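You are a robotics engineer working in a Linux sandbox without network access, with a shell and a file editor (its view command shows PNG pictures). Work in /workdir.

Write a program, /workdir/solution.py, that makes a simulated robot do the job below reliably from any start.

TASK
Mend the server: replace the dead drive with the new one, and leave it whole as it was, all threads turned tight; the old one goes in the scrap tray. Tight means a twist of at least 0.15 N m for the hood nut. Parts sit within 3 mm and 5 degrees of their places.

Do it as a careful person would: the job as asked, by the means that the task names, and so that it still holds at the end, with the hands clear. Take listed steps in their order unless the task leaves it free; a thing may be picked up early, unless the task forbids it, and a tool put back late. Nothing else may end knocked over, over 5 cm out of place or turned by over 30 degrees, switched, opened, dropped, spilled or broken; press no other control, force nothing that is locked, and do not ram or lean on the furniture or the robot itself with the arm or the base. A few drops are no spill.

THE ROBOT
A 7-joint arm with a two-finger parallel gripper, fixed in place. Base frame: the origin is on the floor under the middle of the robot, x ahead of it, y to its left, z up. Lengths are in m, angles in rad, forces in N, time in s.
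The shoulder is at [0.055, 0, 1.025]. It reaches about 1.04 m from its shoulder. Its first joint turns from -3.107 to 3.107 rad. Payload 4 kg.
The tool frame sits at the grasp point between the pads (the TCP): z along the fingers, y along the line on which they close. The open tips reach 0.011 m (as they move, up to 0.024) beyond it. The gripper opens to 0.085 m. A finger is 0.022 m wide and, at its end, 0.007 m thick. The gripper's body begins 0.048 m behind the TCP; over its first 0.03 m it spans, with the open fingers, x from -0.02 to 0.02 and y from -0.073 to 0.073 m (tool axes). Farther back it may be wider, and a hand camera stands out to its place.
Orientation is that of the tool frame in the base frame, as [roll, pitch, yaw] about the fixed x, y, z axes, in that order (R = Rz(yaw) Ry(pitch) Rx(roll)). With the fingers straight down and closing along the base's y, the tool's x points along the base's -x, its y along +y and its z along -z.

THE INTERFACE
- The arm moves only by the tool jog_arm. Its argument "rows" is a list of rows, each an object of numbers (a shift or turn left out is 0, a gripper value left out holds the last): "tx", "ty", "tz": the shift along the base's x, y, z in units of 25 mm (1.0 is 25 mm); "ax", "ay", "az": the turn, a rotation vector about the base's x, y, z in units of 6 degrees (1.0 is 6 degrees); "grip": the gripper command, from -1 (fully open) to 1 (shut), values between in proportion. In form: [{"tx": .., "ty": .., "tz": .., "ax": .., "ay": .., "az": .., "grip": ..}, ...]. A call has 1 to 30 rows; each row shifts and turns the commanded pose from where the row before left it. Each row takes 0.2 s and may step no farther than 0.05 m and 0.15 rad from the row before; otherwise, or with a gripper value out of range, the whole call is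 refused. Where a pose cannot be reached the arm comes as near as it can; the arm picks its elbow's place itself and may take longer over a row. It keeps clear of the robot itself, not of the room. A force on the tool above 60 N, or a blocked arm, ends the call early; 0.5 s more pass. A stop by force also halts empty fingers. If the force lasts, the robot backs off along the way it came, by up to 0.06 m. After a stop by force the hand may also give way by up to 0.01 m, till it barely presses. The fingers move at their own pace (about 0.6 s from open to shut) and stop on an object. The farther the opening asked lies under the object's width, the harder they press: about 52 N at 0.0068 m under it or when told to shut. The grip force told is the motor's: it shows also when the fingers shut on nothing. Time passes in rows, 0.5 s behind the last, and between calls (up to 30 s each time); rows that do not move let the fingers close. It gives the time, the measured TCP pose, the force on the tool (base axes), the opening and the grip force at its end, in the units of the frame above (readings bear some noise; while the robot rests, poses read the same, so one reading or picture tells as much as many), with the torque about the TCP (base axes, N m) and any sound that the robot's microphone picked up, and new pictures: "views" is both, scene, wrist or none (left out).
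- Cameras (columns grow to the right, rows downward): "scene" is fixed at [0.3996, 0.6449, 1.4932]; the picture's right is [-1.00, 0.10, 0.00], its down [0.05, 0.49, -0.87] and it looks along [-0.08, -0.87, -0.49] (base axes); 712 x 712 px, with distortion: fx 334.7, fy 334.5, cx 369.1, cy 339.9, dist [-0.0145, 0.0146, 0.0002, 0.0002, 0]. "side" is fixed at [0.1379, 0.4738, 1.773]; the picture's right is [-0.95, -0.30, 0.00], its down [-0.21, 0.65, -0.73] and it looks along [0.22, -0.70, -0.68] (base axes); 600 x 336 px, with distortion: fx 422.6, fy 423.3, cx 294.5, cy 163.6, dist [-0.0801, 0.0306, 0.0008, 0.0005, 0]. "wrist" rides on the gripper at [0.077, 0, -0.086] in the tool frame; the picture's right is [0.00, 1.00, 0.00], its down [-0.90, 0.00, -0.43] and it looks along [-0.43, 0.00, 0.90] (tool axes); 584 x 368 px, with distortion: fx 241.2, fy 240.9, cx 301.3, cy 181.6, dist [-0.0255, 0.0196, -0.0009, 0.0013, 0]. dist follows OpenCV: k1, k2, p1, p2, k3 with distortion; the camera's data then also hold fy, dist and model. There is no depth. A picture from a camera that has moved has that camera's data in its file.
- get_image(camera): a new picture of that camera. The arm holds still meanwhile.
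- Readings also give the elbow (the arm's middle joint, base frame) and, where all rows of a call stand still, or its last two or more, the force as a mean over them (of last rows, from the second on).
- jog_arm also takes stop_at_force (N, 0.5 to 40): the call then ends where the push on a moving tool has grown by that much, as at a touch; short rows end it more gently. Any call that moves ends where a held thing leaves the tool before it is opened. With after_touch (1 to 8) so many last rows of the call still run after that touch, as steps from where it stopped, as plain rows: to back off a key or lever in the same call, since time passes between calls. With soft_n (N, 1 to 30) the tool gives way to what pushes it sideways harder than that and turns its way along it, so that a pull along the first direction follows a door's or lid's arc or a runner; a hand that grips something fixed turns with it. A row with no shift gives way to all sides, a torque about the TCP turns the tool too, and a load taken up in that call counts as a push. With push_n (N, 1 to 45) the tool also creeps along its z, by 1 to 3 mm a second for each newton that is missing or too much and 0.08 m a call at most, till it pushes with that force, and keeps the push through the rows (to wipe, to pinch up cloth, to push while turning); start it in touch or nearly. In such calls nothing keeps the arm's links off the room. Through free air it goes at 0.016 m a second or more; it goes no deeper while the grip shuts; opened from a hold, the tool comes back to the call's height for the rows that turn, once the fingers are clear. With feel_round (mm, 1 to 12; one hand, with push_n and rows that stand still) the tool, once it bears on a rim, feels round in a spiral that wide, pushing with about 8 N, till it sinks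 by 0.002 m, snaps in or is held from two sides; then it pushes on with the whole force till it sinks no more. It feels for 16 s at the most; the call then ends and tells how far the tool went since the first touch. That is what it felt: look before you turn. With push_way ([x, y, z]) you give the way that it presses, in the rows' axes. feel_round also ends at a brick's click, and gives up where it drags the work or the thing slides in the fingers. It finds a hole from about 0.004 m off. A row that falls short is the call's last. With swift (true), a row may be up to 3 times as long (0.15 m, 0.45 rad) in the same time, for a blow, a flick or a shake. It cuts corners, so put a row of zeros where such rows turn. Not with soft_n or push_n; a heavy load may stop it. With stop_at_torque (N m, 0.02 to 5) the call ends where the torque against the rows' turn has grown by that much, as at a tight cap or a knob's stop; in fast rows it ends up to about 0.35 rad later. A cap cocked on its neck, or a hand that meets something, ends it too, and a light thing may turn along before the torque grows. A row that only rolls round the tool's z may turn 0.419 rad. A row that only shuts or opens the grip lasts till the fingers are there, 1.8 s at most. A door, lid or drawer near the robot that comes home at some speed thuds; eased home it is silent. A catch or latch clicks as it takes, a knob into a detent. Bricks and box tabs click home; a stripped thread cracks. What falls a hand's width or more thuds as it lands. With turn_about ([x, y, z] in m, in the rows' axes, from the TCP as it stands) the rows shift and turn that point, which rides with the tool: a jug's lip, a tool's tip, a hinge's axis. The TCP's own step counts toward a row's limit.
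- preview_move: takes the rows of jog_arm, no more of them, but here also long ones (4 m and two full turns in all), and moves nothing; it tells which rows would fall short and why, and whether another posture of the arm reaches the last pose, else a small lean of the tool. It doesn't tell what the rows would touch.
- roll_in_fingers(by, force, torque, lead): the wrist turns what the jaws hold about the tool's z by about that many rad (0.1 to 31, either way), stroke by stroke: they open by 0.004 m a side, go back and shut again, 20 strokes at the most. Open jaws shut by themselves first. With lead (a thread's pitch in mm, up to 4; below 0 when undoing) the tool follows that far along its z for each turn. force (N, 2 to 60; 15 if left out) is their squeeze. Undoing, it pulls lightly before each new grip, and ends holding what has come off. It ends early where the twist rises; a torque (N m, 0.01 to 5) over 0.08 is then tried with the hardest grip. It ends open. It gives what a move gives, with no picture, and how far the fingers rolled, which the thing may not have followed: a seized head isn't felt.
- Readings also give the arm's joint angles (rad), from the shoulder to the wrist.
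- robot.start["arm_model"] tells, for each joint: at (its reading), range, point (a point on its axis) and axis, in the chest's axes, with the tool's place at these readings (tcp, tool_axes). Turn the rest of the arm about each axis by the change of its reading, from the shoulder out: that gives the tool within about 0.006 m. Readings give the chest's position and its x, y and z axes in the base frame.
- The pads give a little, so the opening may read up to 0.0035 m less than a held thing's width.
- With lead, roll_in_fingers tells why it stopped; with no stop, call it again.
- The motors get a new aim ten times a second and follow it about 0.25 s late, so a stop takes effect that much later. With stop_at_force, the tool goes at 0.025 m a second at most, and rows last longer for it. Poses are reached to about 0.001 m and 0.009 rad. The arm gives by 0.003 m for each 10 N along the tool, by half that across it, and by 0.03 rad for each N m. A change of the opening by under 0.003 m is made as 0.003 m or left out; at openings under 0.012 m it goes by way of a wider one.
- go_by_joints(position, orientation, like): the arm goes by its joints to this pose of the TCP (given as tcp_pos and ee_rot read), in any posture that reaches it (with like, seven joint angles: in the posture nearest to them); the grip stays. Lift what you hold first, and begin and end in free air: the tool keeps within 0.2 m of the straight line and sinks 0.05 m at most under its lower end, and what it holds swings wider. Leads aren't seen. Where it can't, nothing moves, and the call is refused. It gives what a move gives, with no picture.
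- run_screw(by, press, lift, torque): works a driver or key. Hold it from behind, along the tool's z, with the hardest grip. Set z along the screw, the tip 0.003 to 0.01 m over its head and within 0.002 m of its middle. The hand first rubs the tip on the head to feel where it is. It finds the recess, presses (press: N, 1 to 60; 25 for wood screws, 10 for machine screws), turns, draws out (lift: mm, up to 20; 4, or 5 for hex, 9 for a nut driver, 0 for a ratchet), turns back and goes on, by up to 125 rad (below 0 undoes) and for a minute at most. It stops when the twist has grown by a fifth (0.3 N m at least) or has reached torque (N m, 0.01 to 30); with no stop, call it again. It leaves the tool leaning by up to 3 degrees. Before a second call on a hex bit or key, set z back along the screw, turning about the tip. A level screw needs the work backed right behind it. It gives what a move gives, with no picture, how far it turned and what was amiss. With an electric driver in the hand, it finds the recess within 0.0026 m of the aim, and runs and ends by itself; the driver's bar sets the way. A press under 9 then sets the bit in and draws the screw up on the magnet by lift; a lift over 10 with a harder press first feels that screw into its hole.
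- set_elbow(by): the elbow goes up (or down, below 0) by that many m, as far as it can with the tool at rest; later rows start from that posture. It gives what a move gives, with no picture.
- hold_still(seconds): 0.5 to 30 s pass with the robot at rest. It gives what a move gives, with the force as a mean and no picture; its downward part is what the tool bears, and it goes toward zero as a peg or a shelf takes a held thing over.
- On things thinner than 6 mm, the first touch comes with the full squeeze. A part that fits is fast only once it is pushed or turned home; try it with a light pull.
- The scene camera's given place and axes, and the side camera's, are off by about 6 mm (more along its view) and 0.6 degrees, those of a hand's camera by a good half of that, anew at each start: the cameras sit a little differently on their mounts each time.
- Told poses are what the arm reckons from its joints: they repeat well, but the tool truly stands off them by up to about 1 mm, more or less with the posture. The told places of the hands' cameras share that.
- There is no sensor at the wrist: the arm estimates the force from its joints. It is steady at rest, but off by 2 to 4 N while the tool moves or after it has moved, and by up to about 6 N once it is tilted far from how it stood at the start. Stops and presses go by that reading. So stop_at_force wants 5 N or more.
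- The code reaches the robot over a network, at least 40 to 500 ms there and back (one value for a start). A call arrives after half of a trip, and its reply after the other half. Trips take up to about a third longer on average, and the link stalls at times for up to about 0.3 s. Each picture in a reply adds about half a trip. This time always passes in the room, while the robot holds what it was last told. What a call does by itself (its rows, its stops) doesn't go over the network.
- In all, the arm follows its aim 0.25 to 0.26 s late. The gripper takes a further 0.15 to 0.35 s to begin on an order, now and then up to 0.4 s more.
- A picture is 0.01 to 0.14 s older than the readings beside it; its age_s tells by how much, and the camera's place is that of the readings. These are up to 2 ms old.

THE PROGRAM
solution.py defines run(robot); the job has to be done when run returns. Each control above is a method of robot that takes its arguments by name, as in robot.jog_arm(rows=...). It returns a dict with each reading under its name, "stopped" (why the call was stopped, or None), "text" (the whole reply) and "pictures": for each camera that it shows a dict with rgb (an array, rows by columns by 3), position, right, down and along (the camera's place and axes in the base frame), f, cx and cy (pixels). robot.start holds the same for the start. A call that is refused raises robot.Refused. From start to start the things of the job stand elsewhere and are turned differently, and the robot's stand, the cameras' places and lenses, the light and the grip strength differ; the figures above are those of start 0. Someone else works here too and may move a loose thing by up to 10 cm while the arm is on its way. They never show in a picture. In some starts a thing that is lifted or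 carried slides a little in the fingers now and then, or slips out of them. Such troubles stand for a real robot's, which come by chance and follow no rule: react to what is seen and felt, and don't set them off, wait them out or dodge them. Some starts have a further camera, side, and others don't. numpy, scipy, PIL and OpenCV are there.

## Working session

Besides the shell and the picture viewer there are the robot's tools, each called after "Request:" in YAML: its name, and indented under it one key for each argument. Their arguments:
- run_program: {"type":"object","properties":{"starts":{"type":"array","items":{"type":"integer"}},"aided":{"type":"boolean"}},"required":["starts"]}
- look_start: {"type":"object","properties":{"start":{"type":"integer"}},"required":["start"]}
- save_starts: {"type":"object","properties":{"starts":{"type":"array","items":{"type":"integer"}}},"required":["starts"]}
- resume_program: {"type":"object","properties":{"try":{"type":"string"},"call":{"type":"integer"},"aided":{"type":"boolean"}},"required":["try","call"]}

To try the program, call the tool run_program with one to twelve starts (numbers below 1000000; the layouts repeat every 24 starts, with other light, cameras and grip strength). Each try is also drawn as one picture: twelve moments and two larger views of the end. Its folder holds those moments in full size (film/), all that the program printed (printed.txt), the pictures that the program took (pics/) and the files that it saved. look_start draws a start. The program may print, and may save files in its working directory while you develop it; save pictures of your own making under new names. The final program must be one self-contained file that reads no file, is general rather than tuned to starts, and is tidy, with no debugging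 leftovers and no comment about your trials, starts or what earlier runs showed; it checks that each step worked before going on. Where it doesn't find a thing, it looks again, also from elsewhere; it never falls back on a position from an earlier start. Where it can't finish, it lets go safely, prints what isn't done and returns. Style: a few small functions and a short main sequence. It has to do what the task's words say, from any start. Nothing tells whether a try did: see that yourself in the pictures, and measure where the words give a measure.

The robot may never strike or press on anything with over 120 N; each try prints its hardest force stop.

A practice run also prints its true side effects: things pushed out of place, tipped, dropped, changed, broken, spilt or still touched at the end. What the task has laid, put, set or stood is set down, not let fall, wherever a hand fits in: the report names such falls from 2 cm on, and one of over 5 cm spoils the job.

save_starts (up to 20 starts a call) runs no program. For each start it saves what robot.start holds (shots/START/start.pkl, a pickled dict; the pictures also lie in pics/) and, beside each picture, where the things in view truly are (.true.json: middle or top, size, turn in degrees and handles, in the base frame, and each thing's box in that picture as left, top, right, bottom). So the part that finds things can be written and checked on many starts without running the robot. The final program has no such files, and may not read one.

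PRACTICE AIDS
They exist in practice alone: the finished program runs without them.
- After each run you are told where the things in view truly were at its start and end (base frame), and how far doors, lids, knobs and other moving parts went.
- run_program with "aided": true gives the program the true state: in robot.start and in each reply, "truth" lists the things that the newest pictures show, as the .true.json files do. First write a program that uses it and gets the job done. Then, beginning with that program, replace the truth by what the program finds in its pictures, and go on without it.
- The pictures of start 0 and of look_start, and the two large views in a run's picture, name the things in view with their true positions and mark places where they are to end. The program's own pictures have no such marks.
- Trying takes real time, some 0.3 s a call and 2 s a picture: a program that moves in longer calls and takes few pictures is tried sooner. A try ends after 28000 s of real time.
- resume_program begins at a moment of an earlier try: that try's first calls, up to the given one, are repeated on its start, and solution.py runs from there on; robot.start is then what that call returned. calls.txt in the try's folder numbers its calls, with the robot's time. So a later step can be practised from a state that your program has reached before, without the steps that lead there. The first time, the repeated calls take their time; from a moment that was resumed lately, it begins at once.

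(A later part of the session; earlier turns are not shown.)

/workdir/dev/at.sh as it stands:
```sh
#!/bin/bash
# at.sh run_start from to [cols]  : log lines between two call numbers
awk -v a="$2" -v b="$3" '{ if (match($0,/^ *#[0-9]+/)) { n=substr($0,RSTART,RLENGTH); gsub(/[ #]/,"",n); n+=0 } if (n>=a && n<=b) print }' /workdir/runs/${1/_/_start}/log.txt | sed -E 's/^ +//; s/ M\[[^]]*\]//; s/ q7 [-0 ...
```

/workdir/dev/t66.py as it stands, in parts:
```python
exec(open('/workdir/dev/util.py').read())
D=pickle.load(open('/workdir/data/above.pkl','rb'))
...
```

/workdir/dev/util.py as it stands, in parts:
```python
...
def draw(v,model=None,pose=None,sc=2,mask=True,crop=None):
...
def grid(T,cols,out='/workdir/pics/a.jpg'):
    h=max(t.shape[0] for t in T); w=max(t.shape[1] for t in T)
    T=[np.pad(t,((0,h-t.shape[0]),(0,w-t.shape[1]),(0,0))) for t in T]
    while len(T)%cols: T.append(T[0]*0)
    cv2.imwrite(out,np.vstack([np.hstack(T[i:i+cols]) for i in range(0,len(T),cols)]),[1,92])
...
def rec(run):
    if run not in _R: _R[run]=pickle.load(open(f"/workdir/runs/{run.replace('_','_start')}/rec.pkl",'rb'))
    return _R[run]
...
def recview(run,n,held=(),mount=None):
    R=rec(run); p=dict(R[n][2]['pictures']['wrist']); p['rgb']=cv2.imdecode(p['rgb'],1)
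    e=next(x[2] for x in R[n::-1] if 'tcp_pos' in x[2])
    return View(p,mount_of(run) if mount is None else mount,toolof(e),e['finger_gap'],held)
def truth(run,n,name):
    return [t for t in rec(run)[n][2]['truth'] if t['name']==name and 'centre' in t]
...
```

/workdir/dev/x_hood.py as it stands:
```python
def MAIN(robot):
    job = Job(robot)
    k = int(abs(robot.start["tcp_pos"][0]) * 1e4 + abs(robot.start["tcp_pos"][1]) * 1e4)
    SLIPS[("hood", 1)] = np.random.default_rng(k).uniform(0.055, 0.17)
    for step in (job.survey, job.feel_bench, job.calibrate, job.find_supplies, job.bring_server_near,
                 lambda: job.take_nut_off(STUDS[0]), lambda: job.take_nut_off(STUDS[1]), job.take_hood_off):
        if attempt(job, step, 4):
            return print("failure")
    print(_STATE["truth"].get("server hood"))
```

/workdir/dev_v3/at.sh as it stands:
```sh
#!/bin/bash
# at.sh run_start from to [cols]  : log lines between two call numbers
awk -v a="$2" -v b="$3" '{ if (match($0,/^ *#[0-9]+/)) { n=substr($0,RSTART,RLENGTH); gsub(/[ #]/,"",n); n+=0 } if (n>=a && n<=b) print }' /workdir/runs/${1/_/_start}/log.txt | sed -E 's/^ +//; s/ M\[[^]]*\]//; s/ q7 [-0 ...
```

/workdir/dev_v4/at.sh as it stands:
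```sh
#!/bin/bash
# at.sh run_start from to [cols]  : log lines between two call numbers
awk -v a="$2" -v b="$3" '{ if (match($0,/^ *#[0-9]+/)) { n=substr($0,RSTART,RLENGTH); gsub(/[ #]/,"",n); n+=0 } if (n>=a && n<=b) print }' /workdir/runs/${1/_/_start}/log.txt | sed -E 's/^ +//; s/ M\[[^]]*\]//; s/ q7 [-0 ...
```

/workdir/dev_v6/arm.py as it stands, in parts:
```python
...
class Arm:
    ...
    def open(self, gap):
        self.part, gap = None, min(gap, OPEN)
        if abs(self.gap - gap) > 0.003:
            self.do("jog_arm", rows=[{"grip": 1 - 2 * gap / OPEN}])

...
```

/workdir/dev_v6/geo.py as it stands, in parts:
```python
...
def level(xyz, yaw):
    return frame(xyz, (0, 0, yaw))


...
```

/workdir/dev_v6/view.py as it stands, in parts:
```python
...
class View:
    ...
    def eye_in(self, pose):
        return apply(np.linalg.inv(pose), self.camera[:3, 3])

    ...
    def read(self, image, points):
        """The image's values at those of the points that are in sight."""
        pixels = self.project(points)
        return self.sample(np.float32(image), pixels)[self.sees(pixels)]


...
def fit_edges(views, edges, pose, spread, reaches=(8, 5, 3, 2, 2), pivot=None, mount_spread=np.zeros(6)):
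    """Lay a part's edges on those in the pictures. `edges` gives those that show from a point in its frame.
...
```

```bash
cd /workdir && grep -n "fit (" runs/036_start76/log.txt | sed -E 's/ +/ /g' | head -40 | cut -c1-150; dev/at.sh 036_76 270 287 170
```

```text
54: fit (<0.2000,-0.6194,0.7406 y-167.9 t0.000>,0.8745) [0.0018, 0.0005, -0.0014, -0.0075, 0.0028, 0.0006]
79: fit (<-0.0489,-0.5507,0.7437 y0.1 t0.007>,0.7982) [0.0018, 0.0005, -0.0014, -0.0075, 0.0028, 0.0006]
113: fit (<0.2004,-0.6197,0.7406 y-167.7 t0.000>,0.8333) 
195: fit (<0.2000,-0.6193,0.7406 y-168.1 t0.000>,0.5844) 
273: fit (<0.1999,-0.6197,0.8236 y-167.9 t0.000>,1.0000) 
342: fit (<0.1997,-0.6193,0.7406 y-167.9 t0.000>,0.7056) 
402: fit (<0.4009,-0.6101,0.7497 y53.9 t1.530>,0.6786) [0.0018, 0.0005, -0.0014, -0.0075, 0.0028, 0.0006]
427: fit (<0.2079,-0.6176,0.7406 y-167.8 t0.000>,0.4778) 
430: fit (<0.2081,-0.6173,0.7406 y-167.8 t0.000>,0.4444) 
456: fit (<0.2057,-0.6180,0.7406 y-167.9 t0.000>,0.5000) 
474: fit (<-0.0494,-0.5507,0.7441 y-0.1 t0.004>,0.7771) [0.0018, 0.0005, -0.0014, -0.0075, 0.0028, 0.0006]
701: fit (<0.1806,-0.6233,0.7406 y-167.7 t0.000>,0.5389) 
704: fit (<0.1803,-0.6237,0.7406 y-167.8 t0.000>,0.4444) 
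730: fit (<0.1804,-0.6237,0.7406 y-168.0 t0.000>,0.5167) 
733: fit (<0.1796,-0.6238,0.7406 y-167.6 t0.000>,0.4778) 
751: fit (<0.0704,-0.6353,0.7407 y11.8 t0.003>,0.7134) [0.0018, 0.0005, -0.0014, -0.0075, 0.0028, 0.0006]
976: fit (<0.1996,-0.6196,0.7406 y-167.8 t0.000>,0.7167) 
994: fit (<0.0345,-0.4544,0.7400 y12.0 t0.002>,0.6212) [0.0018, 0.0005, -0.0014, -0.0075, 0.0028, 0.0006]
1104: fit (<0.2001,-0.6194,0.7406 y-167.7 t0.000>,0.7111) 
1122: fit (<0.1602,-0.4803,0.7406 y-167.8 t0.000>,0.9759) 
1180: fit (<0.2012,-0.6198,0.7406 y-167.7 t0.000>,0.9848) 
1210: fit (<0.2808,-0.4408,0.7406 y-0.0 t0.000>,0.7647) 
1228: fit (<0.2013,-0.6199,0.7406 y-167.7 t0.000>,0.9808) 
1288: fit (<0.1998,-0.6199,0.7406 y-168.6 t0.000>,0.9545) 
1318: fit (<0.1999,-0.6208,0.7406 y-169.9 t0.000>,0.4935) 
1348: fit (<0.0455,-0.5505,0.7406 y0.0 t0.000>,0.7647) 
1364: fit (<0.1996,-0.6209,0.7406 y-170.0 t0.000>,0.3913) 
1417: fit (<0.1999,-0.6210,0.7406 y-169.9 t0.000>,0.4805) 
1447: fit (<0.0561,-0.6257,0.7406 y-0.0 t0.000>,0.7353) 
1465: fit (<0.2000,-0.6208,0.7406 y-170.1 t0.000>,0.3971) 
1517: fit (<0.1997,-0.6211,0.7406 y-170.0 t0.000>,0.5195) 
1547: fit (<0.0505,-0.5709,0.7406 y-0.0 t0.000>,0.8056) 
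1590: fit (<0.1993,-0.6194,0.7406 y-168.7 t0.000>,0.8553) 
1620: fit (<-0.0028,-0.7308,0.7406 y-0.0 t0.000>,0.6364) 
1680: fit (<-0.1943,-0.5822,0.7406 y0.0 t0.000>,0.7222) 
1698: fit (<0.1991,-0.6194,0.7406 y-168.7 t0.000>,0.8406) 
1853: fit (<0.1997,-0.6211,0.7406 y-170.0 t0.000>,0.4545) 
1884: fit (<0.0555,-0.6358,0.7532 y179.9 t0.000>,1.0000) 
1944: fit (<0.0974,-0.4772,0.7513 y149.6 t1.571>,0.4062) 
1972: fit (<0.1991,-0.6197,0.7406 y-168.7 t0.000>,0.8533) 
#270 t835 x10  p[0.3959,-0.3434,1.1703] F[0.2,4.3,-0.2] gap 0.0851 gf 0.1 
#271 get_image 
#273 t840 x19  p[-0.0949,-0.4544,1.1709] F[-0.4,1.1,0.4] gap 0.0851 gf 0.0 
#274 get_image 
> find_case
> find open case _ 0.1300 0.6000
#276 t844 x15  p[0.1905,-0.5781,0.9574] F[-0.9,2.6,-0.3] gap 0.0851 gf 0.1 
#277 get_image 
#279 t845 x1  p[0.19,-0.578,0.9578] F[-1.1,2.8,-0.1] gap 0.0851 gf 0.0 
#280 get_image 
best (<0.2059,-0.6183,0.7406 y-167.9 t0.000>,0.6444)
< find <0.2059,-0.6183,0.7406 y-167.9 t0.000>
> over_bay 0.0120
> line_up open case <0.2059,-0.6183,0.7406 y-167.9 t0.000> <0.0120,0.0000,0.1050 y180.0 t0.000> 0.0600
#282 t851 x22  p[0.1943,-0.6212,0.9291] F[-1.1,2.2,1.4] gap 0.0851 gf 0.1 
#283 t852 x5 saf=12 p[0.1942,-0.6213,0.9051] F[-0.6,2.1,2.8] gap 0.0851 gf 0.1 
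#284 get_image 
fit (<0.2079,-0.6176,0.7406 y-167.8 t0.000>,0.4778) 
#285 t853 x1  p[0.1957,-0.6204,0.9054] F[0.6,1.4,2.6] gap 0.0851 gf 0.1 
#286 get_image 
fit (<0.2081,-0.6173,0.7406 y-167.8 t0.000>,0.4444) 
! line_up the open case is no longer where it was seen
> free_hand
> lift 0.1600
#287 t855 x5 saf=15 p[0.1962,-0.6201,0.9263] F[-1.5,2.3,-0.2] gap 0.0851 gf 0.1 
> fit_new_drive
> map_bench
```

```bash
cd /workdir && cat dev/p.py; sed -n 60,100p dev/util.py; grep -n "get_image" runs/036_start76/log.txt | awk -F'[:#]' '$1>1300 && $1<1370 {print $1,$3}' | tr '\n' ' '
```

```text
import sys,cv2,numpy as np,pickle,glob
# p.py cols scale run:call[:cam][@crop] | file
cols,sc=int(sys.argv[1]),float(sys.argv[2]); T=[]; R={}
for f in sys.argv[3:]:
    crop=None; lab=f
    if '@' in f: f,c=f.split('@'); crop=list(map(int,c.split(',')))
    if ':' in f:
        a=f.split(':'); run=a[0] if '/' in a[0] else 'runs/'+a[0].replace('_','_start')
        if run not in R: R[run]=pickle.load(open(run+'/rec.pkl','rb'))
        a[1]=next(i for i in range(int(a[1]),len(R[run])) if R[run][i][2]['pictures']); lab=f'{a[0]}:{a[1]}'
        im=cv2.imdecode(R[run][int(a[1])][2]['pictures'][a[2] if len(a)>2 else 'wrist']['rgb'],1)[:,:,::-1].copy()
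    else: im=cv2.imread(f)
    if crop: im=im[crop[1]:crop[3],crop[0]:crop[2]]
    im=cv2.resize(im,None,fx=sc,fy=sc,interpolation=cv2.INTER_CUBIC if sc>=1 else cv2.INTER_AREA)
    cv2.putText(im,lab.split('@')[0][-28:],(4,14),0,0.45,(0,255,255),1); T.append(im)
h=max(t.shape[0] for t in T); w=max(t.shape[1] for t in T)
T=[np.pad(t,((0,h-t.shape[0]),(0,w-t.shape[1]),(0,0))) for t in T]
while len(T)%cols: T.append(T[0]*0)
cv2.imwrite('/workdir/pics/a.jpg',np.vstack([np.hstack(T[i:i+cols]) for i in range(0,len(T),cols)]),[1,90])
    return View(p,mount_of(run) if mount is None else mount,toolof(e),e['finger_gap'],held)
def truth(run,n,name):
    return [t for t in rec(run)[n][2]['truth'] if t['name']==name and 'centre' in t]
def tint_of(run):
    R=rec(run); n=[i for i,x in enumerate(R) if x[0]=='get_image'][2]; v=recview(run,n)
    t=next(t for x in R for t in x[2].get('truth',[]) if t['name']=='server case' and 'centre' in t)
    return tint_round(v,frame((*t['centre'][:2],0.74)),(0.15,0.2,0.25,0.3))
def shots(runs,free=True,skip=14):
    for run in runs:
        R=rec(run); M=mount_of(run); k=0; state={}
        for n,(name,_,r) in enumerate(R):
            if 'tcp_pos' in r: e=r
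            if name!='get_image': continue
            k+=1
            if k<=skip or (free and e['grip_force']>10): continue
            yield run,n,recview(run,n,mount=M),[t for t in r['truth'] if 'centre' in t]
        _R.pop(run)
def runs_of(*ids): return [d.split('/')[-1].replace('_start','_') for i in ids for d in sorted(glob.glob(f'/workdir/runs/{i}_start*')) if glob.glob(d+'/rec.pkl')]
1302 768 get_image camera=wrist  1304 771 get_image camera=wrist  1308 774 get_image camera=wrist  1310 777 get_image camera=wrist  1317 781 get_image camera=wrist  1323 783 get_image camera=wrist  1328 787 get_image camera=wrist  1333 790 get_image camera=wrist  1335 793 get_image camera=wrist  1347 798 get_image camera=wrist  1363 806 get_image camera=wrist  
```

```bash
cd /workdir && rm -f pics/a.jpg && python3 dev/p.py 2 1.3 036_76:280 036_76:284 036_76:781 036_76:806
```

```text
(no output)
```

View /workdir/pics/a.jpg

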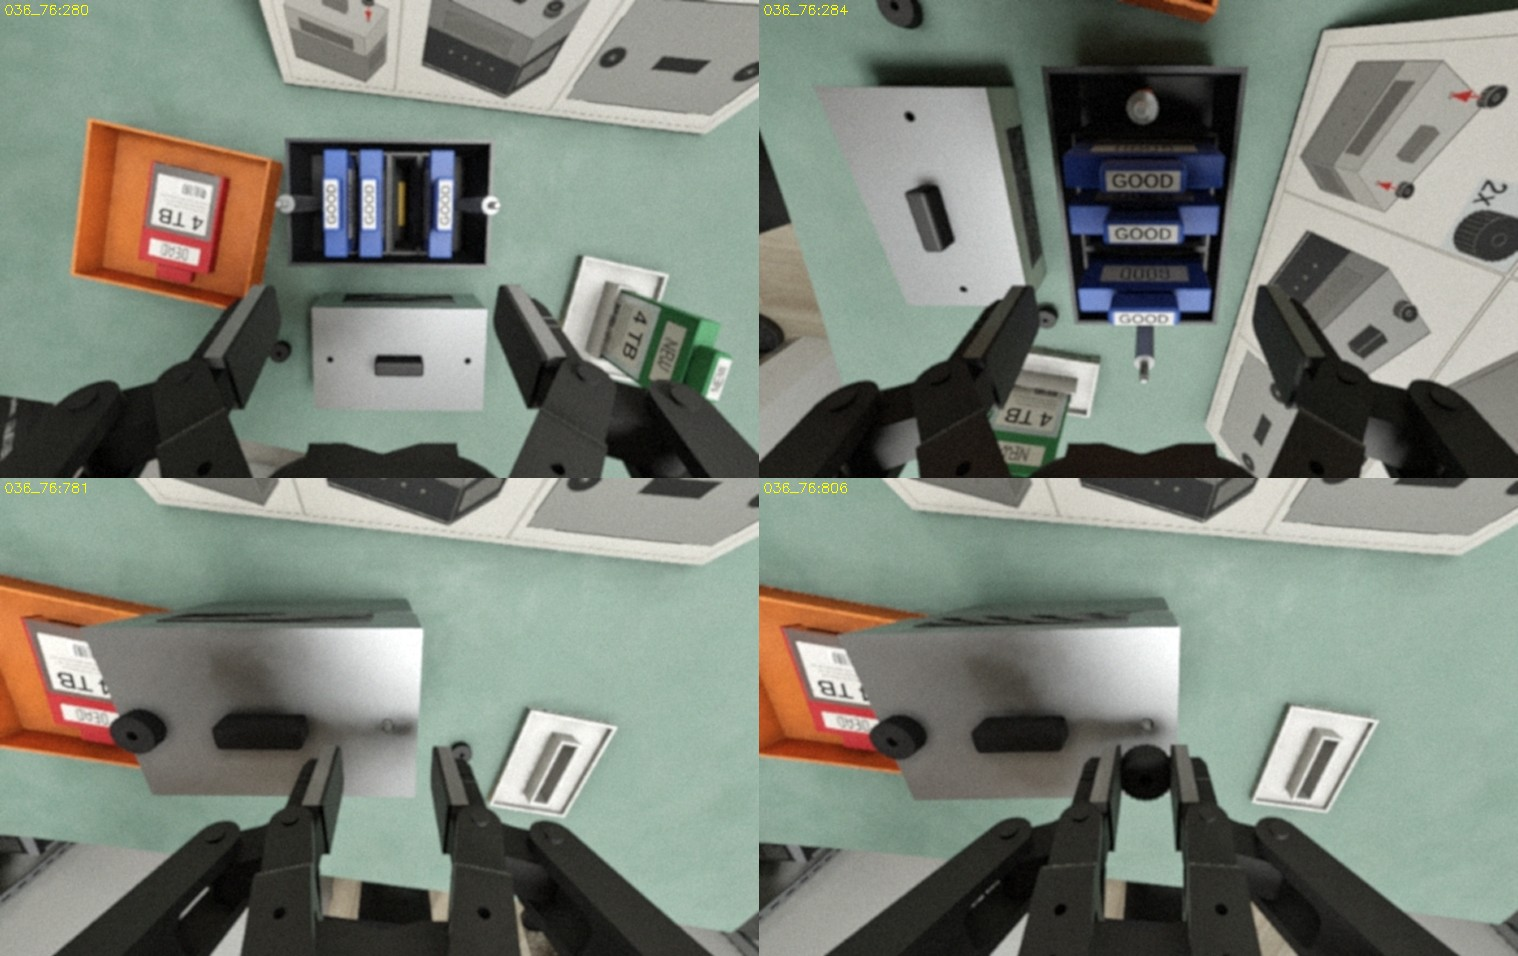

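```bash
cd /workdir && cat > dev/t68.py <<'EOF'
exec(open('/workdir/dev/util.py').read())
run='036_76'; T=[]
for n,edges,fit in ((280,case_edges,level((0.2059,-0.6183,0.7406),np.radians(-167.9))),(806,server_edges,level((0.1996,-0.6209,0.7406),np.radians(-170)))):
    v=recview(run,n)
    t=truth(run,n,'server case' if n<500 else 'server hood')[0]; print(t)
    P=level((*t['centre'][:2],0.7406),np.radians(t['yaw']))
    crop=(180,80,420,230) if n<500 else (40,80,360,270)
    T+= [draw(v,edges(v.eye_in(P)),P,3,crop=crop),draw(v,edges(v.eye_in(fit)),fit,3,crop=crop)]
    print(fit_edges([v],edges,P,(0.004,0.004,0,0,0,0.05),(3,2,2)))
grid(T,2)
EOF
rm -f pics/a.jpg; python3 dev/t68.py
```

```text
{'name': 'server case', 'centre': [0.2, -0.618, 0.811], 'size': [0.16, 0.1, 0.142], 'yaw': -168.0, 'tilt': 0, 'foot_top_z': [0.74, 0.882]}
(array([[-0.97760902,  0.21042959,  0.        ,  0.200792  ],
       [-0.21042959, -0.97760902,  0.        , -0.61935012],
       [ 0.        ,  0.        ,  1.        ,  0.7406    ],
       [ 0.        ,  0.        ,  0.        ,  1.        ]]), np.float64(0.6222222222222222))
{'name': 'server hood', 'centre': [0.199, -0.619, 0.856], 'size': [0.16, 0.1, 0.067], 'yaw': -169.0, 'tilt': 0, 'foot_top_z': [0.823, 0.89]}
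(array([[-0.98049109,  0.19656355,  0.        ,  0.19890726],
       [-0.19656355, -0.98049109,  0.        , -0.61947263],
       [ 0.        ,  0.        ,  1.        ,  0.7406    ],
       [ 0.        ,  0.        ,  0.        ,  1.        ]]), np.float64(0.8076923076923077))
```

View /workdir/pics/a.jpg

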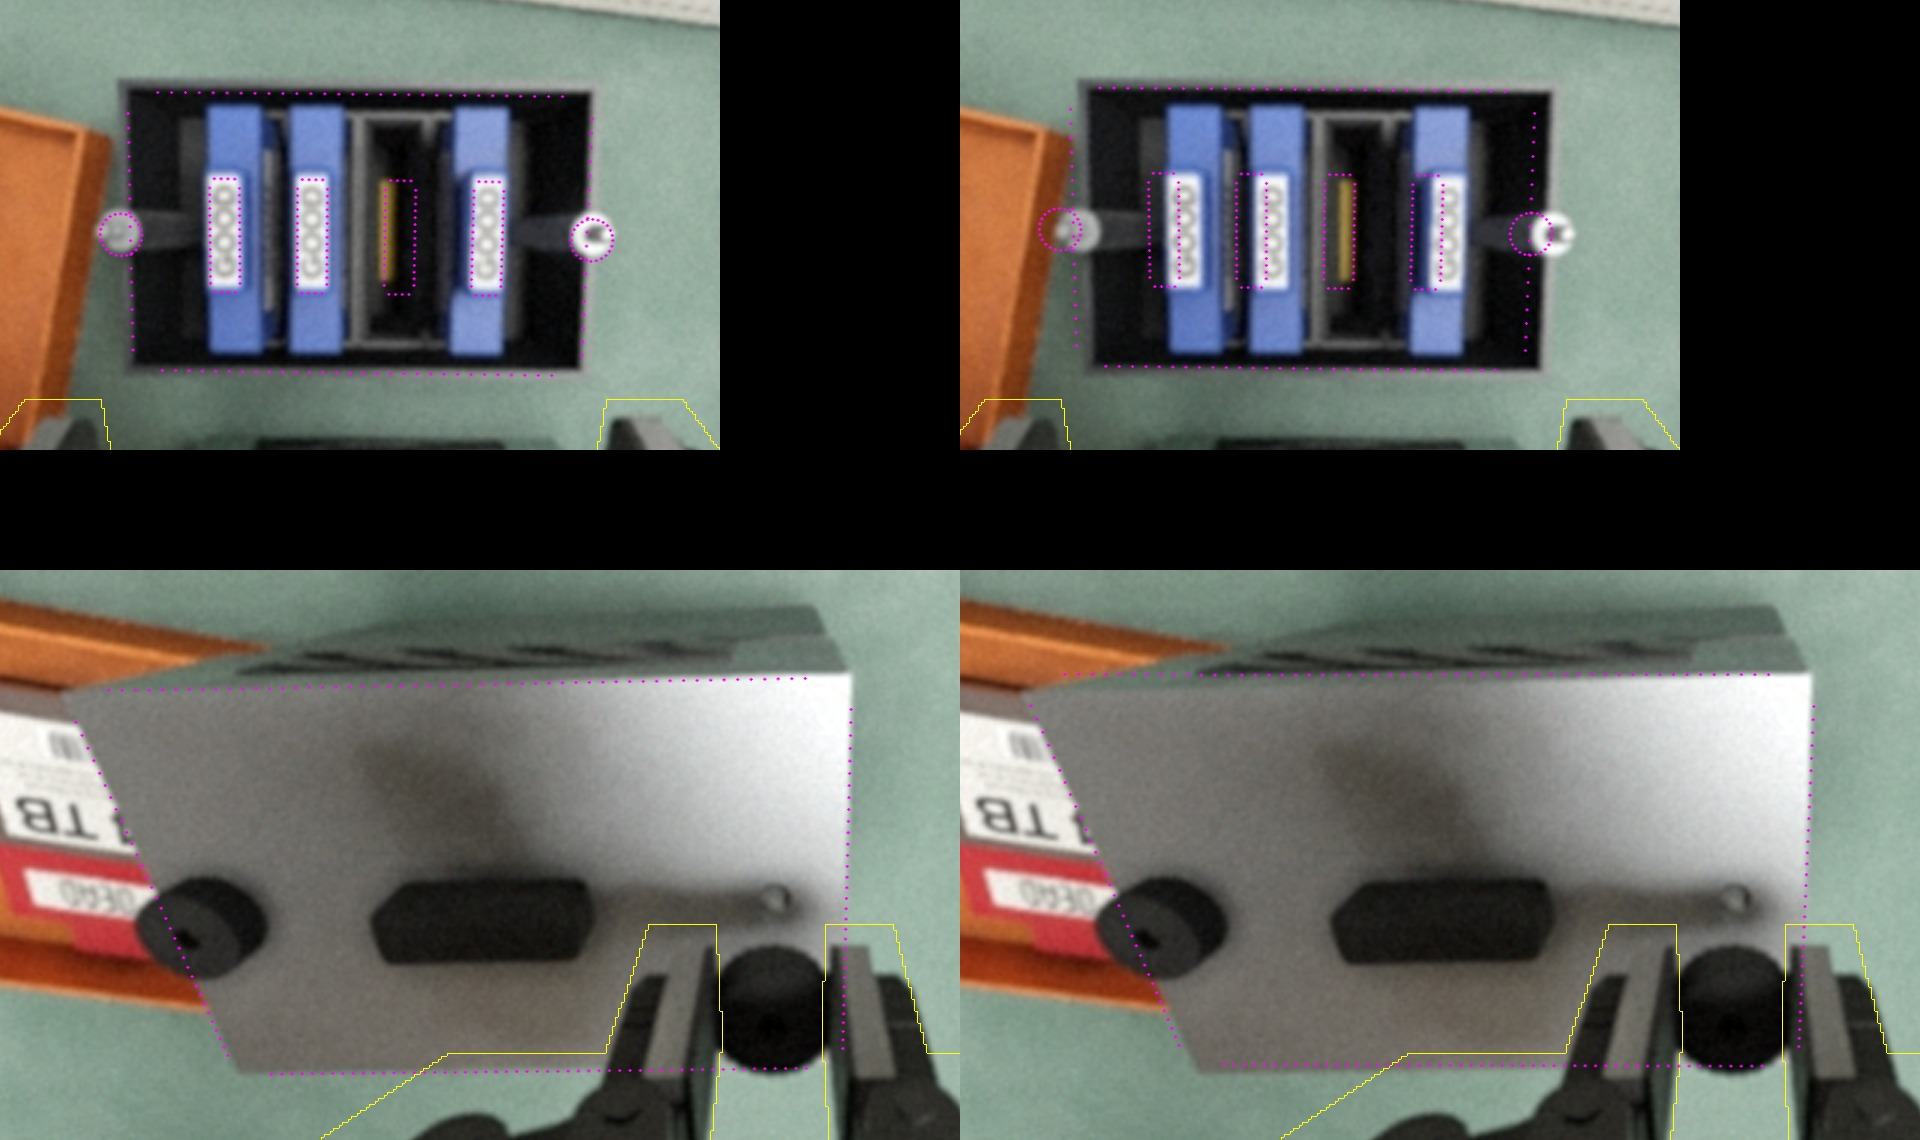

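```bash
cd /workdir && dev/at.sh 036_77 318 372 190 | grep -v "get_image\|^> find\|^< find"| head -90
```

```text
#319 t884 x1  p[0.2028,-0.6662,0.9581] F[-2.7,-0.8,0.5] gap 0.0852 gf 0.0 
#322 t885 x3  p[0.2714,-0.6524,0.9583] F[-3.5,-0.2,0.5] gap 0.0852 gf 0.1 
#325 t887 x4  p[0.1864,-0.5921,0.9296] F[-0.9,-0.8,-1.4] gap 0.0852 gf 0.1 
#328 t889 x4  p[0.1346,-0.6805,0.958] F[-0.9,-0.2,-0.8] gap 0.0852 gf 0.0 
masks (<0.2125,-0.7091,0.7429 y44.7 t0.011>,0.7911)
fit (<0.2123,-0.7086,0.7440 y45.4 t0.005>,0.8600) [-0.0003,0.0028,-0.004,0.0023,-0.0001,-0.0106]
> fetch new drive <0.2122,-0.7082,0.7440 y-134.6 t0.000>
> try_best ((11.9840,<0.0067,0.0000,0.0543 y180.0 t0.150>,0.0720),(11.6848,<0.0085,0.0000,0.0547 y180.0 t0.299>,0.0720),(11.3856,<0.0100,0.0000,0.0552 y180.0 t0.449>,0.0720)) _ _
> take new drive <0.2122,-0.7082,0.7440 y-134.6 t0.000> <-0.0000,-0.0028,0.0823 y90.0 t0.150> 0.0150
#330 t893 grip=0.27  p[0.1344,-0.6805,0.9576] F[-0.9,-0.1,-1.3] gap 0.0307 gf 0.1 
> line_up new drive <0.2122,-0.7082,0.7440 y-134.6 t0.000> <-0.0000,-0.0028,0.0823 y90.0 t0.150> 0.0600
#332 t895 x10  p[0.2042,-0.6998,0.9276] F[-1.6,-0.5,0.5] gap 0.0307 gf 0.0 
#333 t898 x9 saf=12 p[0.204,-0.6999,0.8857] F[-1.4,-1.3,0.3] gap 0.0307 gf 0.1 
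#335 t898 x1  p[0.2039,-0.6999,0.886] F[-1.5,-1.3,0.4] gap 0.0307 gf 0.0 
< line_up <0.2122,-0.7082,0.7440 y-134.6 t0.000>
#336 t903 x21 saf=8 p[0.2104,-0.7061,0.827] F[-0.9,-0.2,-0.3] gap 0.0307 gf 0.0 
#337 t904 grip=1.00  p[0.2105,-0.7061,0.8271] F[-0.7,0.0,-0.2] gap 0.0151 gf 45.5 
TRUTH new drive [0.212,-0.707,0.802] y-135.0 t0
#338 t905 hold_still seconds=0.5 p[0.2104,-0.7061,0.8271] F[-0.7,0.1,0.6] gap 0.0151 gf 45.3 
< try_best (3.2992,<-0.0000,-0.0028,0.0823 y90.0 t0.150>,0.0150)
> lift 0.1600
#339 t912 x30 saf=15 p[0.2072,-0.6975,0.9447] F[-1.1,-0.3,-2.8] gap 0.0151 gf 45.9 
TRUTH new drive [0.209,-0.699,0.919] y-135.0 t0; spare drive tray [0.212,-0.706,0.752] y-135.0 t0
#340 t914 x10 saf=15 p[0.2062,-0.6942,0.9827] F[-2.1,-1.0,-0.5] gap 0.0151 gf 46.3 
TRUTH new drive [0.207,-0.695,0.957] y-135.0 t0
> park <0.2122,-0.7082,0.7440 y-134.6 t0.000>
> free_spot <0.2122,-0.7082,0.7440 y-123.9 t0.000> [(8,3)] 0.0400
< free_spot <0.0800,-0.6350,0.7405 y-123.9 t0.000>
> put_down <0.0800,-0.6350,0.7405 y-123.9 t0.000>
> try_best (<0.0800,-0.6350,0.7405 y-123.9 t0.000>,<0.1278,-0.6670,0.7775 y-123.8 t1.571>,<0.0800,-0.6350,0.8555 y-123.8 t0.001>) _ _
#342 t918 x14  p[0.0767,-0.635,0.9835] F[-1.6,-1.9,-1.2] gap 0.0149 gf 45.8 
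TRUTH new drive [0.079,-0.636,0.958] y-124.0 t0
#343 t924 x27 saf=12 p[0.0762,-0.6348,0.8537] F[-3.3,-0.1,-1.6] gap 0.0149 gf 46.0 
TRUTH new drive [0.078,-0.636,0.828] y-124.0 t0
< try_best <0.0800,-0.6350,0.7405 y-123.9 t0.000>
> check_load
best (<0.0789,-0.6361,0.7610 y-124.3 t0.021>,0.8081)
> lower <0.0800,-0.6350,0.7405 y-123.9 t0.000> 0.0200
#345 t925 x1  p[0.0784,-0.6358,0.8538] F[-3.2,-0.6,-3.2] gap 0.0149 gf 46.1 
TRUTH new drive [0.08,-0.636,0.828] y-123.0 t1
#346 t929 x17 saf=6 p[0.0783,-0.636,0.8237] F[-1.8,0.0,-0.6] gap 0.0149 gf 45.8 stopped in row 17; 
TRUTH new drive [0.08,-0.637,0.798] y-123.0 t1
! lower nothing was felt under the new drive
> free_hand
> lift 0.1600
#347 t936 x30 saf=15 p[0.0784,-0.6357,0.9404] F[-1.2,-1.6,-2.1] gap 0.0149 gf 45.4 
TRUTH new drive [0.08,-0.636,0.915] y-123.0 t1
#348 t939 x13 saf=15 p[0.0779,-0.6359,0.9919] F[-1.9,-0.3,-3.0] gap 0.0149 gf 45.8 
TRUTH new drive [0.079,-0.636,0.966] y-123.0 t1
> park <0.0787,-0.6365,0.8992 y-124.0 t0.001>
> free_spot <0.0787,-0.6365,0.8992 y-123.9 t0.000> [(8,3)] 0.0400
< free_spot <0.0850,-0.6050,0.7405 y-123.9 t0.000>
> put_down <0.0850,-0.6050,0.7405 y-123.9 t0.000>
> try_best (<0.0850,-0.6050,0.7405 y-123.9 t0.000>,<0.1331,-0.6366,0.7776 y-123.3 t1.571>,<0.0850,-0.6049,0.8555 y-122.8 t0.001>) _ _
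TRUTH new drive [0.08,-0.636,0.966] y-123.0 t1
#350 t940 x2  p[0.0834,-0.6057,0.9915] F[-1.7,-2.7,-3.5] gap 0.0149 gf 45.2 
TRUTH new drive [0.085,-0.606,0.966] y-123.0 t1
#351 t946 x27 saf=12 p[0.0834,-0.6059,0.8608] F[-0.9,-0.2,-1.8] gap 0.0149 gf 45.6 
TRUTH new drive [0.085,-0.607,0.835] y-123.0 t1
< try_best <0.0850,-0.6050,0.7405 y-123.9 t0.000>
> check_load
best (<0.0854,-0.6069,0.7646 y-123.9 t0.027>,0.7400)
> lower <0.0850,-0.6050,0.7405 y-123.9 t0.000> 0.0200
#353 t948 x3  p[0.0837,-0.6054,0.8518] F[-2.1,-0.1,-2.3] gap 0.0149 gf 46.1 
TRUTH new drive [0.085,-0.606,0.826] y-123.0 t1
#354 t952 x17 saf=6 p[0.0838,-0.6061,0.8237] F[-2.5,-1.5,-1.4] gap 0.0149 gf 45.8 stopped in row 17; 
TRUTH new drive [0.085,-0.607,0.798] y-123.0 t1
! lower nothing was felt under the new drive
> lift 0.1600
#355 t958 x30 saf=15 p[0.0832,-0.6054,0.9402] F[-0.7,-1.3,-3.1] gap 0.0149 gf 45.8 
TRUTH new drive [0.085,-0.606,0.915] y-123.0 t1
#356 t962 x13 saf=15 p[0.0834,-0.6055,0.9913] F[-1.0,-1.0,-3.3] gap 0.0149 gf 45.4 
TRUTH new drive [0.085,-0.606,0.966] y-123.0 t1
> park <0.0842,-0.6062,0.8986 y-124.0 t0.001>
> free_spot <0.0842,-0.6062,0.8986 y-123.9 t0.000> [(8,3)] 0.0400
< free_spot <0.1250,-0.5700,0.7405 y-123.9 t0.000>
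> put_down <0.1250,-0.5700,0.7405 y-123.9 t0.000>
> try_best (<0.1250,-0.5700,0.7405 y-123.9 t0.000>,<0.1731,-0.6016,0.7776 y-123.3 t1.571>,<0.1250,-0.5699,0.8555 y-122.8 t0.001>) _ _
#358 t963 x4  p[0.1241,-0.5701,0.991] F[-3.6,-0.9,-3.2] gap 0.0149 gf 45.9 
TRUTH new drive [0.126,-0.571,0.966] y-123.0 t1
#359 t969 x27 saf=12 p[0.124,-0.5701,0.8617] F[-2.9,-1.4,-1.6] gap 0.0149 gf 46.0 
TRUTH new drive [0.126,-0.571,0.836] y-123.0 t1
< try_best <0.1250,-0.5700,0.7405 y-123.9 t0.000>
> check_load
best (<0.1237,-0.5695,0.7716 y-123.9 t0.024>,0.5556)
> lower <0.1250,-0.5700,0.7405 y-123.9 t0.000> 0.0200
#361 t970 x2  p[0.124,-0.5698,0.852] F[-2.0,-0.6,-1.3] gap 0.0149 gf 45.7 
TRUTH new drive [0.126,-0.571,0.827] y-123.0 t1
#362 t975 x17 saf=6 p[0.1233,-0.57,0.8236] F[-2.7,-2.0,-1.8] gap 0.0149 gf 45.7 stopped in row 17; 
TRUTH new drive [0.125,-0.571,0.798] y-123.0 t1
```

```bash
cd /workdir && ls runs/035_start77/pics | sed -n 1,8p; ls runs/035_start77/pics | wc -l; cat runs/035_start77/pics/005_wrist.json | head -c 600; echo; grep -n "get_image" runs/035_start77/calls.txt | awk '{printf "%d:%s@%d ", NR, $1, $2}' | sed 's/:[0-9]*:/:/g' | cut -c1-3000
```

```text
000_scene.json
000_scene.png
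000_side.json
000_side.png
000_wrist.json
000_wrist.png
005_wrist.json
005_wrist.png
362
{"position": [0.4602, -0.3358, 1.287], "right": [-0.6458, -0.7635, -0.0055], "down": [-0.7604, 0.6424, 0.0944], "along": [-0.0686, 0.0651, -0.9955], "f": 241.2, "cx": 301.3, "cy": 181.6, "fy": 240.9, "dist": [-0.0255, 0.0196, -0.0009, 0.0013, 0], "model": "radial", "age_s": 0.031}
1:4@7 2:7@11 3:10@13 4:13@16 5:16@21 6:30@54 7:33@55 8:36@59 9:39@60 10:42@64 11:45@66 12:48@68 13:51@72 14:54@73 15:57@79 16:60@82 17:63@85 18:66@89 19:69@90 20:72@91 21:75@93 22:78@98 23:81@99 24:84@102 25:87@105 26:90@109 27:95@117 28:97@118 29:111@151 30:114@152 31:117@154 32:120@157 33:123@162 34:126@166 35:129@167 36:133@171 37:135@172 38:160@439 39:163@441 40:166@446 41:169@450 42:172@451 43:176@455 44:178@456 45:205@741 46:208@744 47:211@748 48:214@752 49:217@753 50:221@759 51:230@778 52:238@792 53:241@795 54:244@799 55:247@804 56:250@805 57:253@808 58:256@809 59:257@809 60:261@815 61:273@850 62:287@874 63:290@875 64:293@877 65:296@878 66:299@880 67:302@885 68:305@888 69:308@892 70:311@896 71:314@897 72:318@903 73:322@909 74:325@910 75:328@911 76:331@912 77:334@914 78:339@923 79:349@948 80:357@962 81:360@963 82:363@965 83:366@966 84:369@968 85:373@975 86:382@993 87:406@1037 88:409@1038 89:412@1041 90:415@1043 91:418@1048 92:421@1051 93:424@1052 94:427@1054 95:430@1055 96:433@1060 97:437@1065 98:440@1066 99:445@1075 100:454@1088 101:463@1107 102:466@1108 103:469@1111 104:472@1114 105:475@1118 106:478@1122 107:481@1123 108:485@1127 109:487@1128 110:491@1132 111:494@1135 112:497@1137 113:502@1151 114:512@1175 115:515@1178 116:518@1183 117:521@1186 118:524@1187 119:528@1192 120:530@1192 121:534@1196 122:537@1199 123:540@1200 124:545@1211 125:554@1230 126:557@1233 127:560@1237 128:563@1241 129:566@1242 130:570@1246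 131:572@1247 132:576@1252 133:579@1254 134:582@1257 135:587@1270 136:596@1293 137:667@1404 138:670@1406 139:673@1411 140:676@1415 141:679@1416 142:683@1420 143:685@1421 144:689@1424 145:692@1427 146:695@1430 147:698@1433 148:701@1437 149:706@1450 150:715@1466 151:749@1699 152:751@1700 153:755@1704 154:758@1707 155:761@1712 156:764@1715 157:767@1717 158:771@1722 159:773@1722 160:777@1727 161:780@1730 162:783@1732 163:786@1736 164:789@1739 165:794@1754 166:804@1775 167:829@1979 168:831@1980 169:835@1985 170:838@1986 171:843@1992 172:845@1993 173:857@2013 174:860@2014 175:865@2020 176:867@2021 177:880@2052 178:883@2053 
```

```bash
cd /workdir && ls runs/035_start77/pics/*wrist.png | sed -n '95,138p' | xargs -n1 basename | tr '\n' ' '; rm -f pics/a.jpg; python3 dev/p.py 5 0.62 $(ls runs/035_start77/pics/*wrist.png | sed -n '100,102p;108,115p;120,126p;133,139p')
```

```text
467_wrist.png 470_wrist.png 473_wrist.png 477_wrist.png 480_wrist.png 485_wrist.png 495_wrist.png 504_wrist.png 507_wrist.png 510_wrist.png 513_wrist.png 516_wrist.png 519_wrist.png 522_wrist.png 526_wrist.png 528_wrist.png 532_wrist.png 535_wrist.png 538_wrist.png 544_wrist.png 554_wrist.png 557_wrist.png 560_wrist.png 563_wrist.png 566_wrist.png 570_wrist.png 572_wrist.png 576_wrist.png 579_wrist.png 583_wrist.png 588_wrist.png 597_wrist.png 600_wrist.png 603_wrist.png 606_wrist.png 609_wrist.png 613_wrist.png 615_wrist.png 619_wrist.png 622_wrist.png 625_wrist.png 631_wrist.png 640_wrist.png 713_wrist.png 
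```

View /workdir/pics/a.jpg

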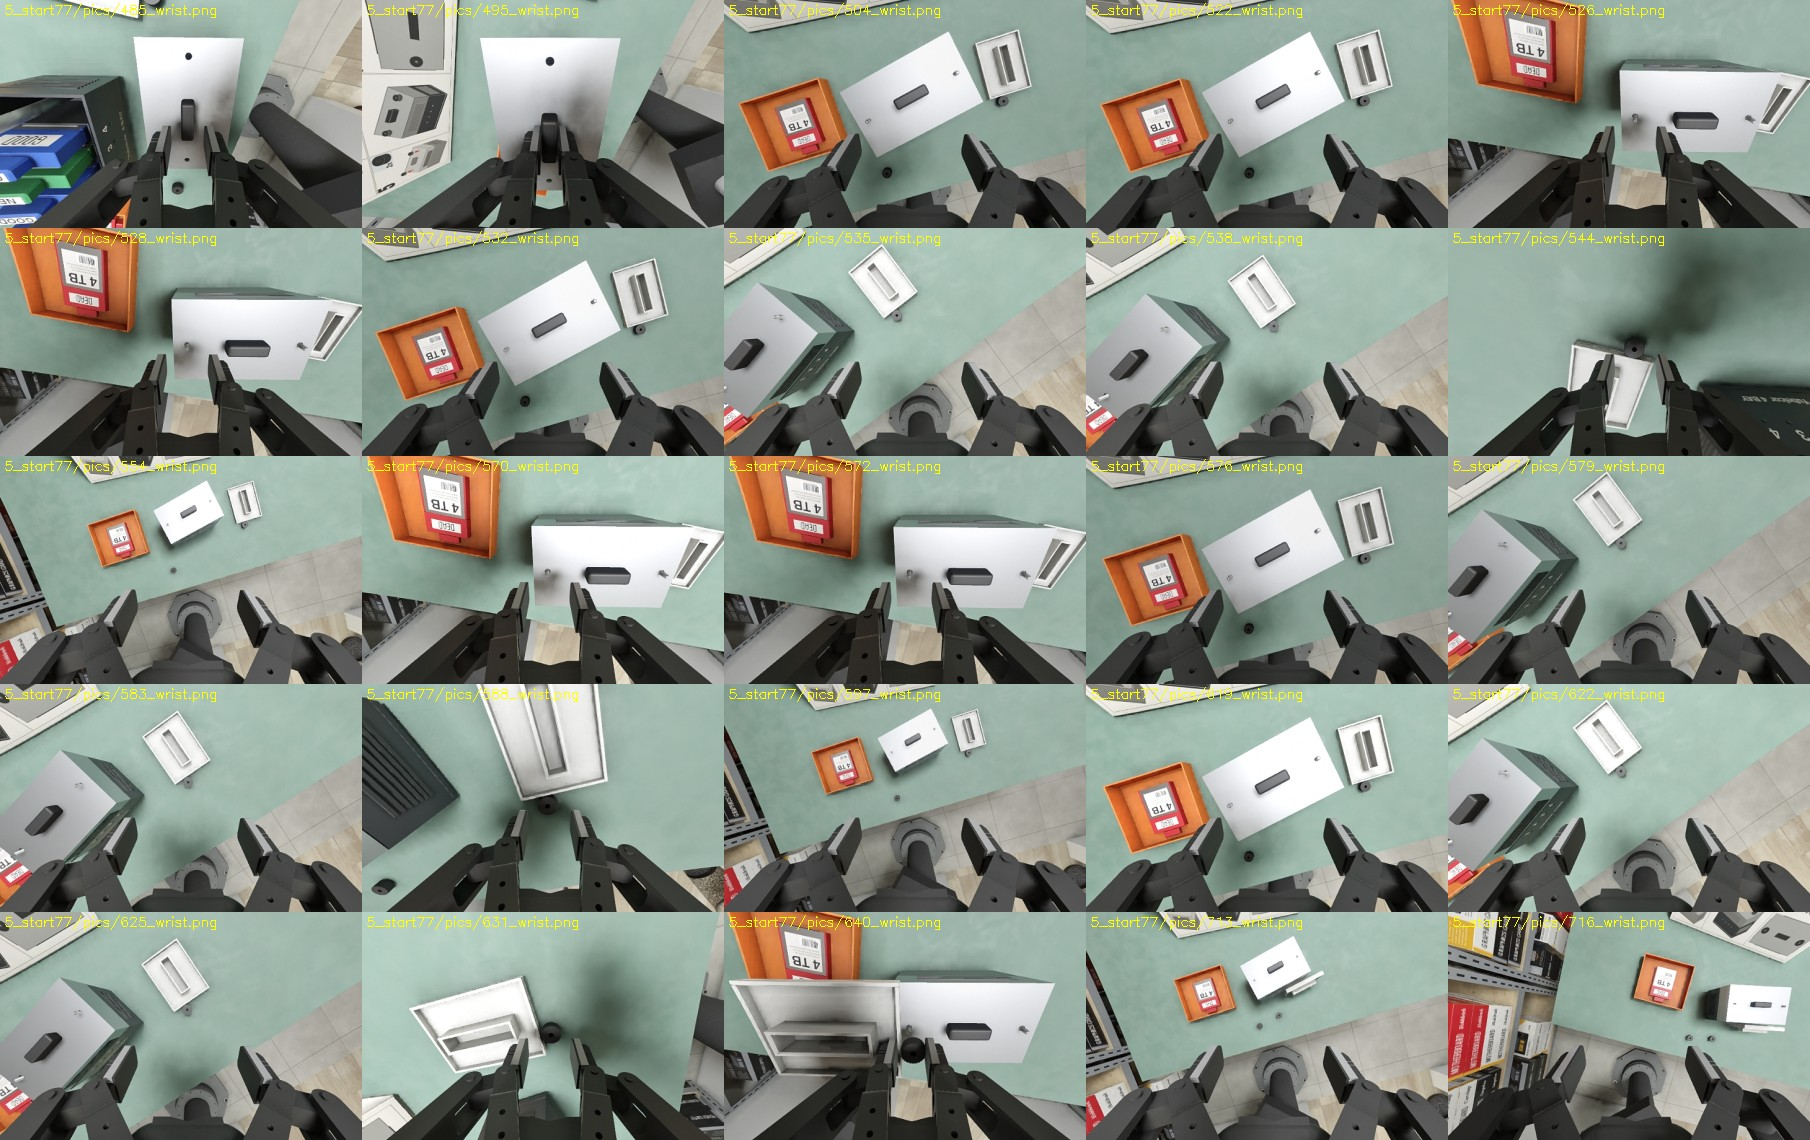

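```bash
cd /workdir && python3 - <<'EOF'
exec(open('/workdir/dev/util.py').read())
R=rec('036_77')
seen=set()
for x in R:
    for t in x[2].get('truth',[]):
        if 'size' in t and t['name'] not in seen: seen.add(t['name']); print(t)
EOF
sed -n '470,545p' runs/035_start75/calls.txt | grep -v preview | awk '{printf "%s@%d:%s ", $1,$2,substr($4,1,4)}'; echo; ls runs/035_start75/pics/*wrist.png | xargs -n1 basename | cut -d_ -f1 | sort -n | awk '$1>470 && $1<720' | tr '\n' ' '
```

```text
{'name': 'server case', 'centre': [0.405, -0.596, 0.811], 'size': [0.16, 0.1, 0.142], 'yaw': -124.0, 'tilt': 0, 'foot_top_z': [0.74, 0.882]}
{'name': 'server hood', 'centre': [0.405, -0.596, 0.856], 'size': [0.16, 0.1, 0.067], 'yaw': -124.0, 'tilt': 0, 'foot_top_z': [0.823, 0.89]}
{'name': 'new drive', 'centre': [0.212, -0.707, 0.801], 'size': [0.015, 0.072, 0.115], 'yaw': -135.0, 'tilt': 0, 'foot_top_z': [0.744, 0.859]}
{'name': 'hood nut', 'centre': [0.441, -0.543, 0.878], 'size': [0.022, 0.022, 0.013], 'yaw': -124.0, 'tilt': 0, 'foot_top_z': [0.872, 0.885]}
{'name': 'scrap tray', 'top': [0.537, -0.396, 0.744], 'size': [0.162, 0.142], 'yaw': -135.0}
{'name': 'spare drive tray', 'centre': [0.212, -0.707, 0.752], 'size': [0.09, 0.12, 0.024], 'yaw': -135.0, 'tilt': 0, 'foot_top_z': [0.74, 0.764]}
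{'name': 'server leaflet', 'centre': [0.61, -0.729, 0.873], 'size': [0.42, 0.193, 0.265], 'yaw': -141.0, 'tilt': 0, 'foot_top_z': [0.74, 1.005]}
{'name': 'server drive', 'centre': [0.364, -0.536, 0.81], 'size': [0.015, 0.072, 0.115], 'yaw': -124.0, 'tilt': 0, 'foot_top_z': [0.752, 0.867]}
{'name': 'dead drive', 'centre': [0.337, -0.576, 0.81], 'size': [0.015, 0.072, 0.115], 'yaw': -124.0, 'tilt': 0, 'foot_top_z': [0.752, 0.867]}
470@1102:get_ 471@1103:jog_ 472@1106:jog_ 473@1107:jog_ 474@1108:hold 475@1109:jog_ 477@1116:jog_ 478@1122:jog_ 479@1125:jog_ 480@1125:get_ 481@1126:jog_ 483@1127:jog_ 484@1127:jog_ 485@1131:jog_ 486@1133:jog_ 487@1134:jog_ 488@1134:jog_ 489@1136:jog_ 490@1138:jog_ 491@1138:jog_ 492@1139:jog_ 493@1141:jog_ 494@1143:jog_ 495@1143:jog_ 496@1144:jog_ 497@1146:jog_ 498@1147:jog_ 499@1148:jog_ 500@1149:jog_ 501@1151:jog_ 502@1153:jog_ 503@1153:jog_ 504@1175:roll 505@1176:jog_ 506@1178:jog_ 508@1181:jog_ 509@1182:jog_ 510@1182:get_ 512@1185:jog_ 513@1185:get_ 515@1190:jog_ 516@1190:get_ 518@1193:jog_ 519@1193:get_ 521@1194:jog_ 522@1194:get_ 523@1196:jog_ 525@1198:jog_ 526@1198:get_ 527@1199:jog_ 528@1199:get_ 530@1201:jog_ 531@1203:jog_ 532@1203:get_ 533@1205:jog_ 535@1208:jog_ 536@1208:get_ 537@1209:jog_ 538@1212:jog_ 539@1213:jog_ 540@1214:hold 541@1216:jog_ 543@1222:jog_ 544@1228:jog_ 545@1229:jog_ 
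472 475 478 482 485 488 492 494 498 501 504 510 521 551 555 558 561 564 568 570 574 578 594 597 600 606 619 622 625 628 631 635 637 641 644 647 652 665 668 671 674 677 681 683 687 690 693 698 708 
```

```bash
cd /workdir && rm -f pics/a.jpg; python3 dev/p.py 4 0.75 $(for n in 485 492 494 501 504 510 521 551 561 570 574 594 606 619 635 647; do echo runs/035_start75/pics/${n}_wrist.png; done)
```

```text
(no output)
```

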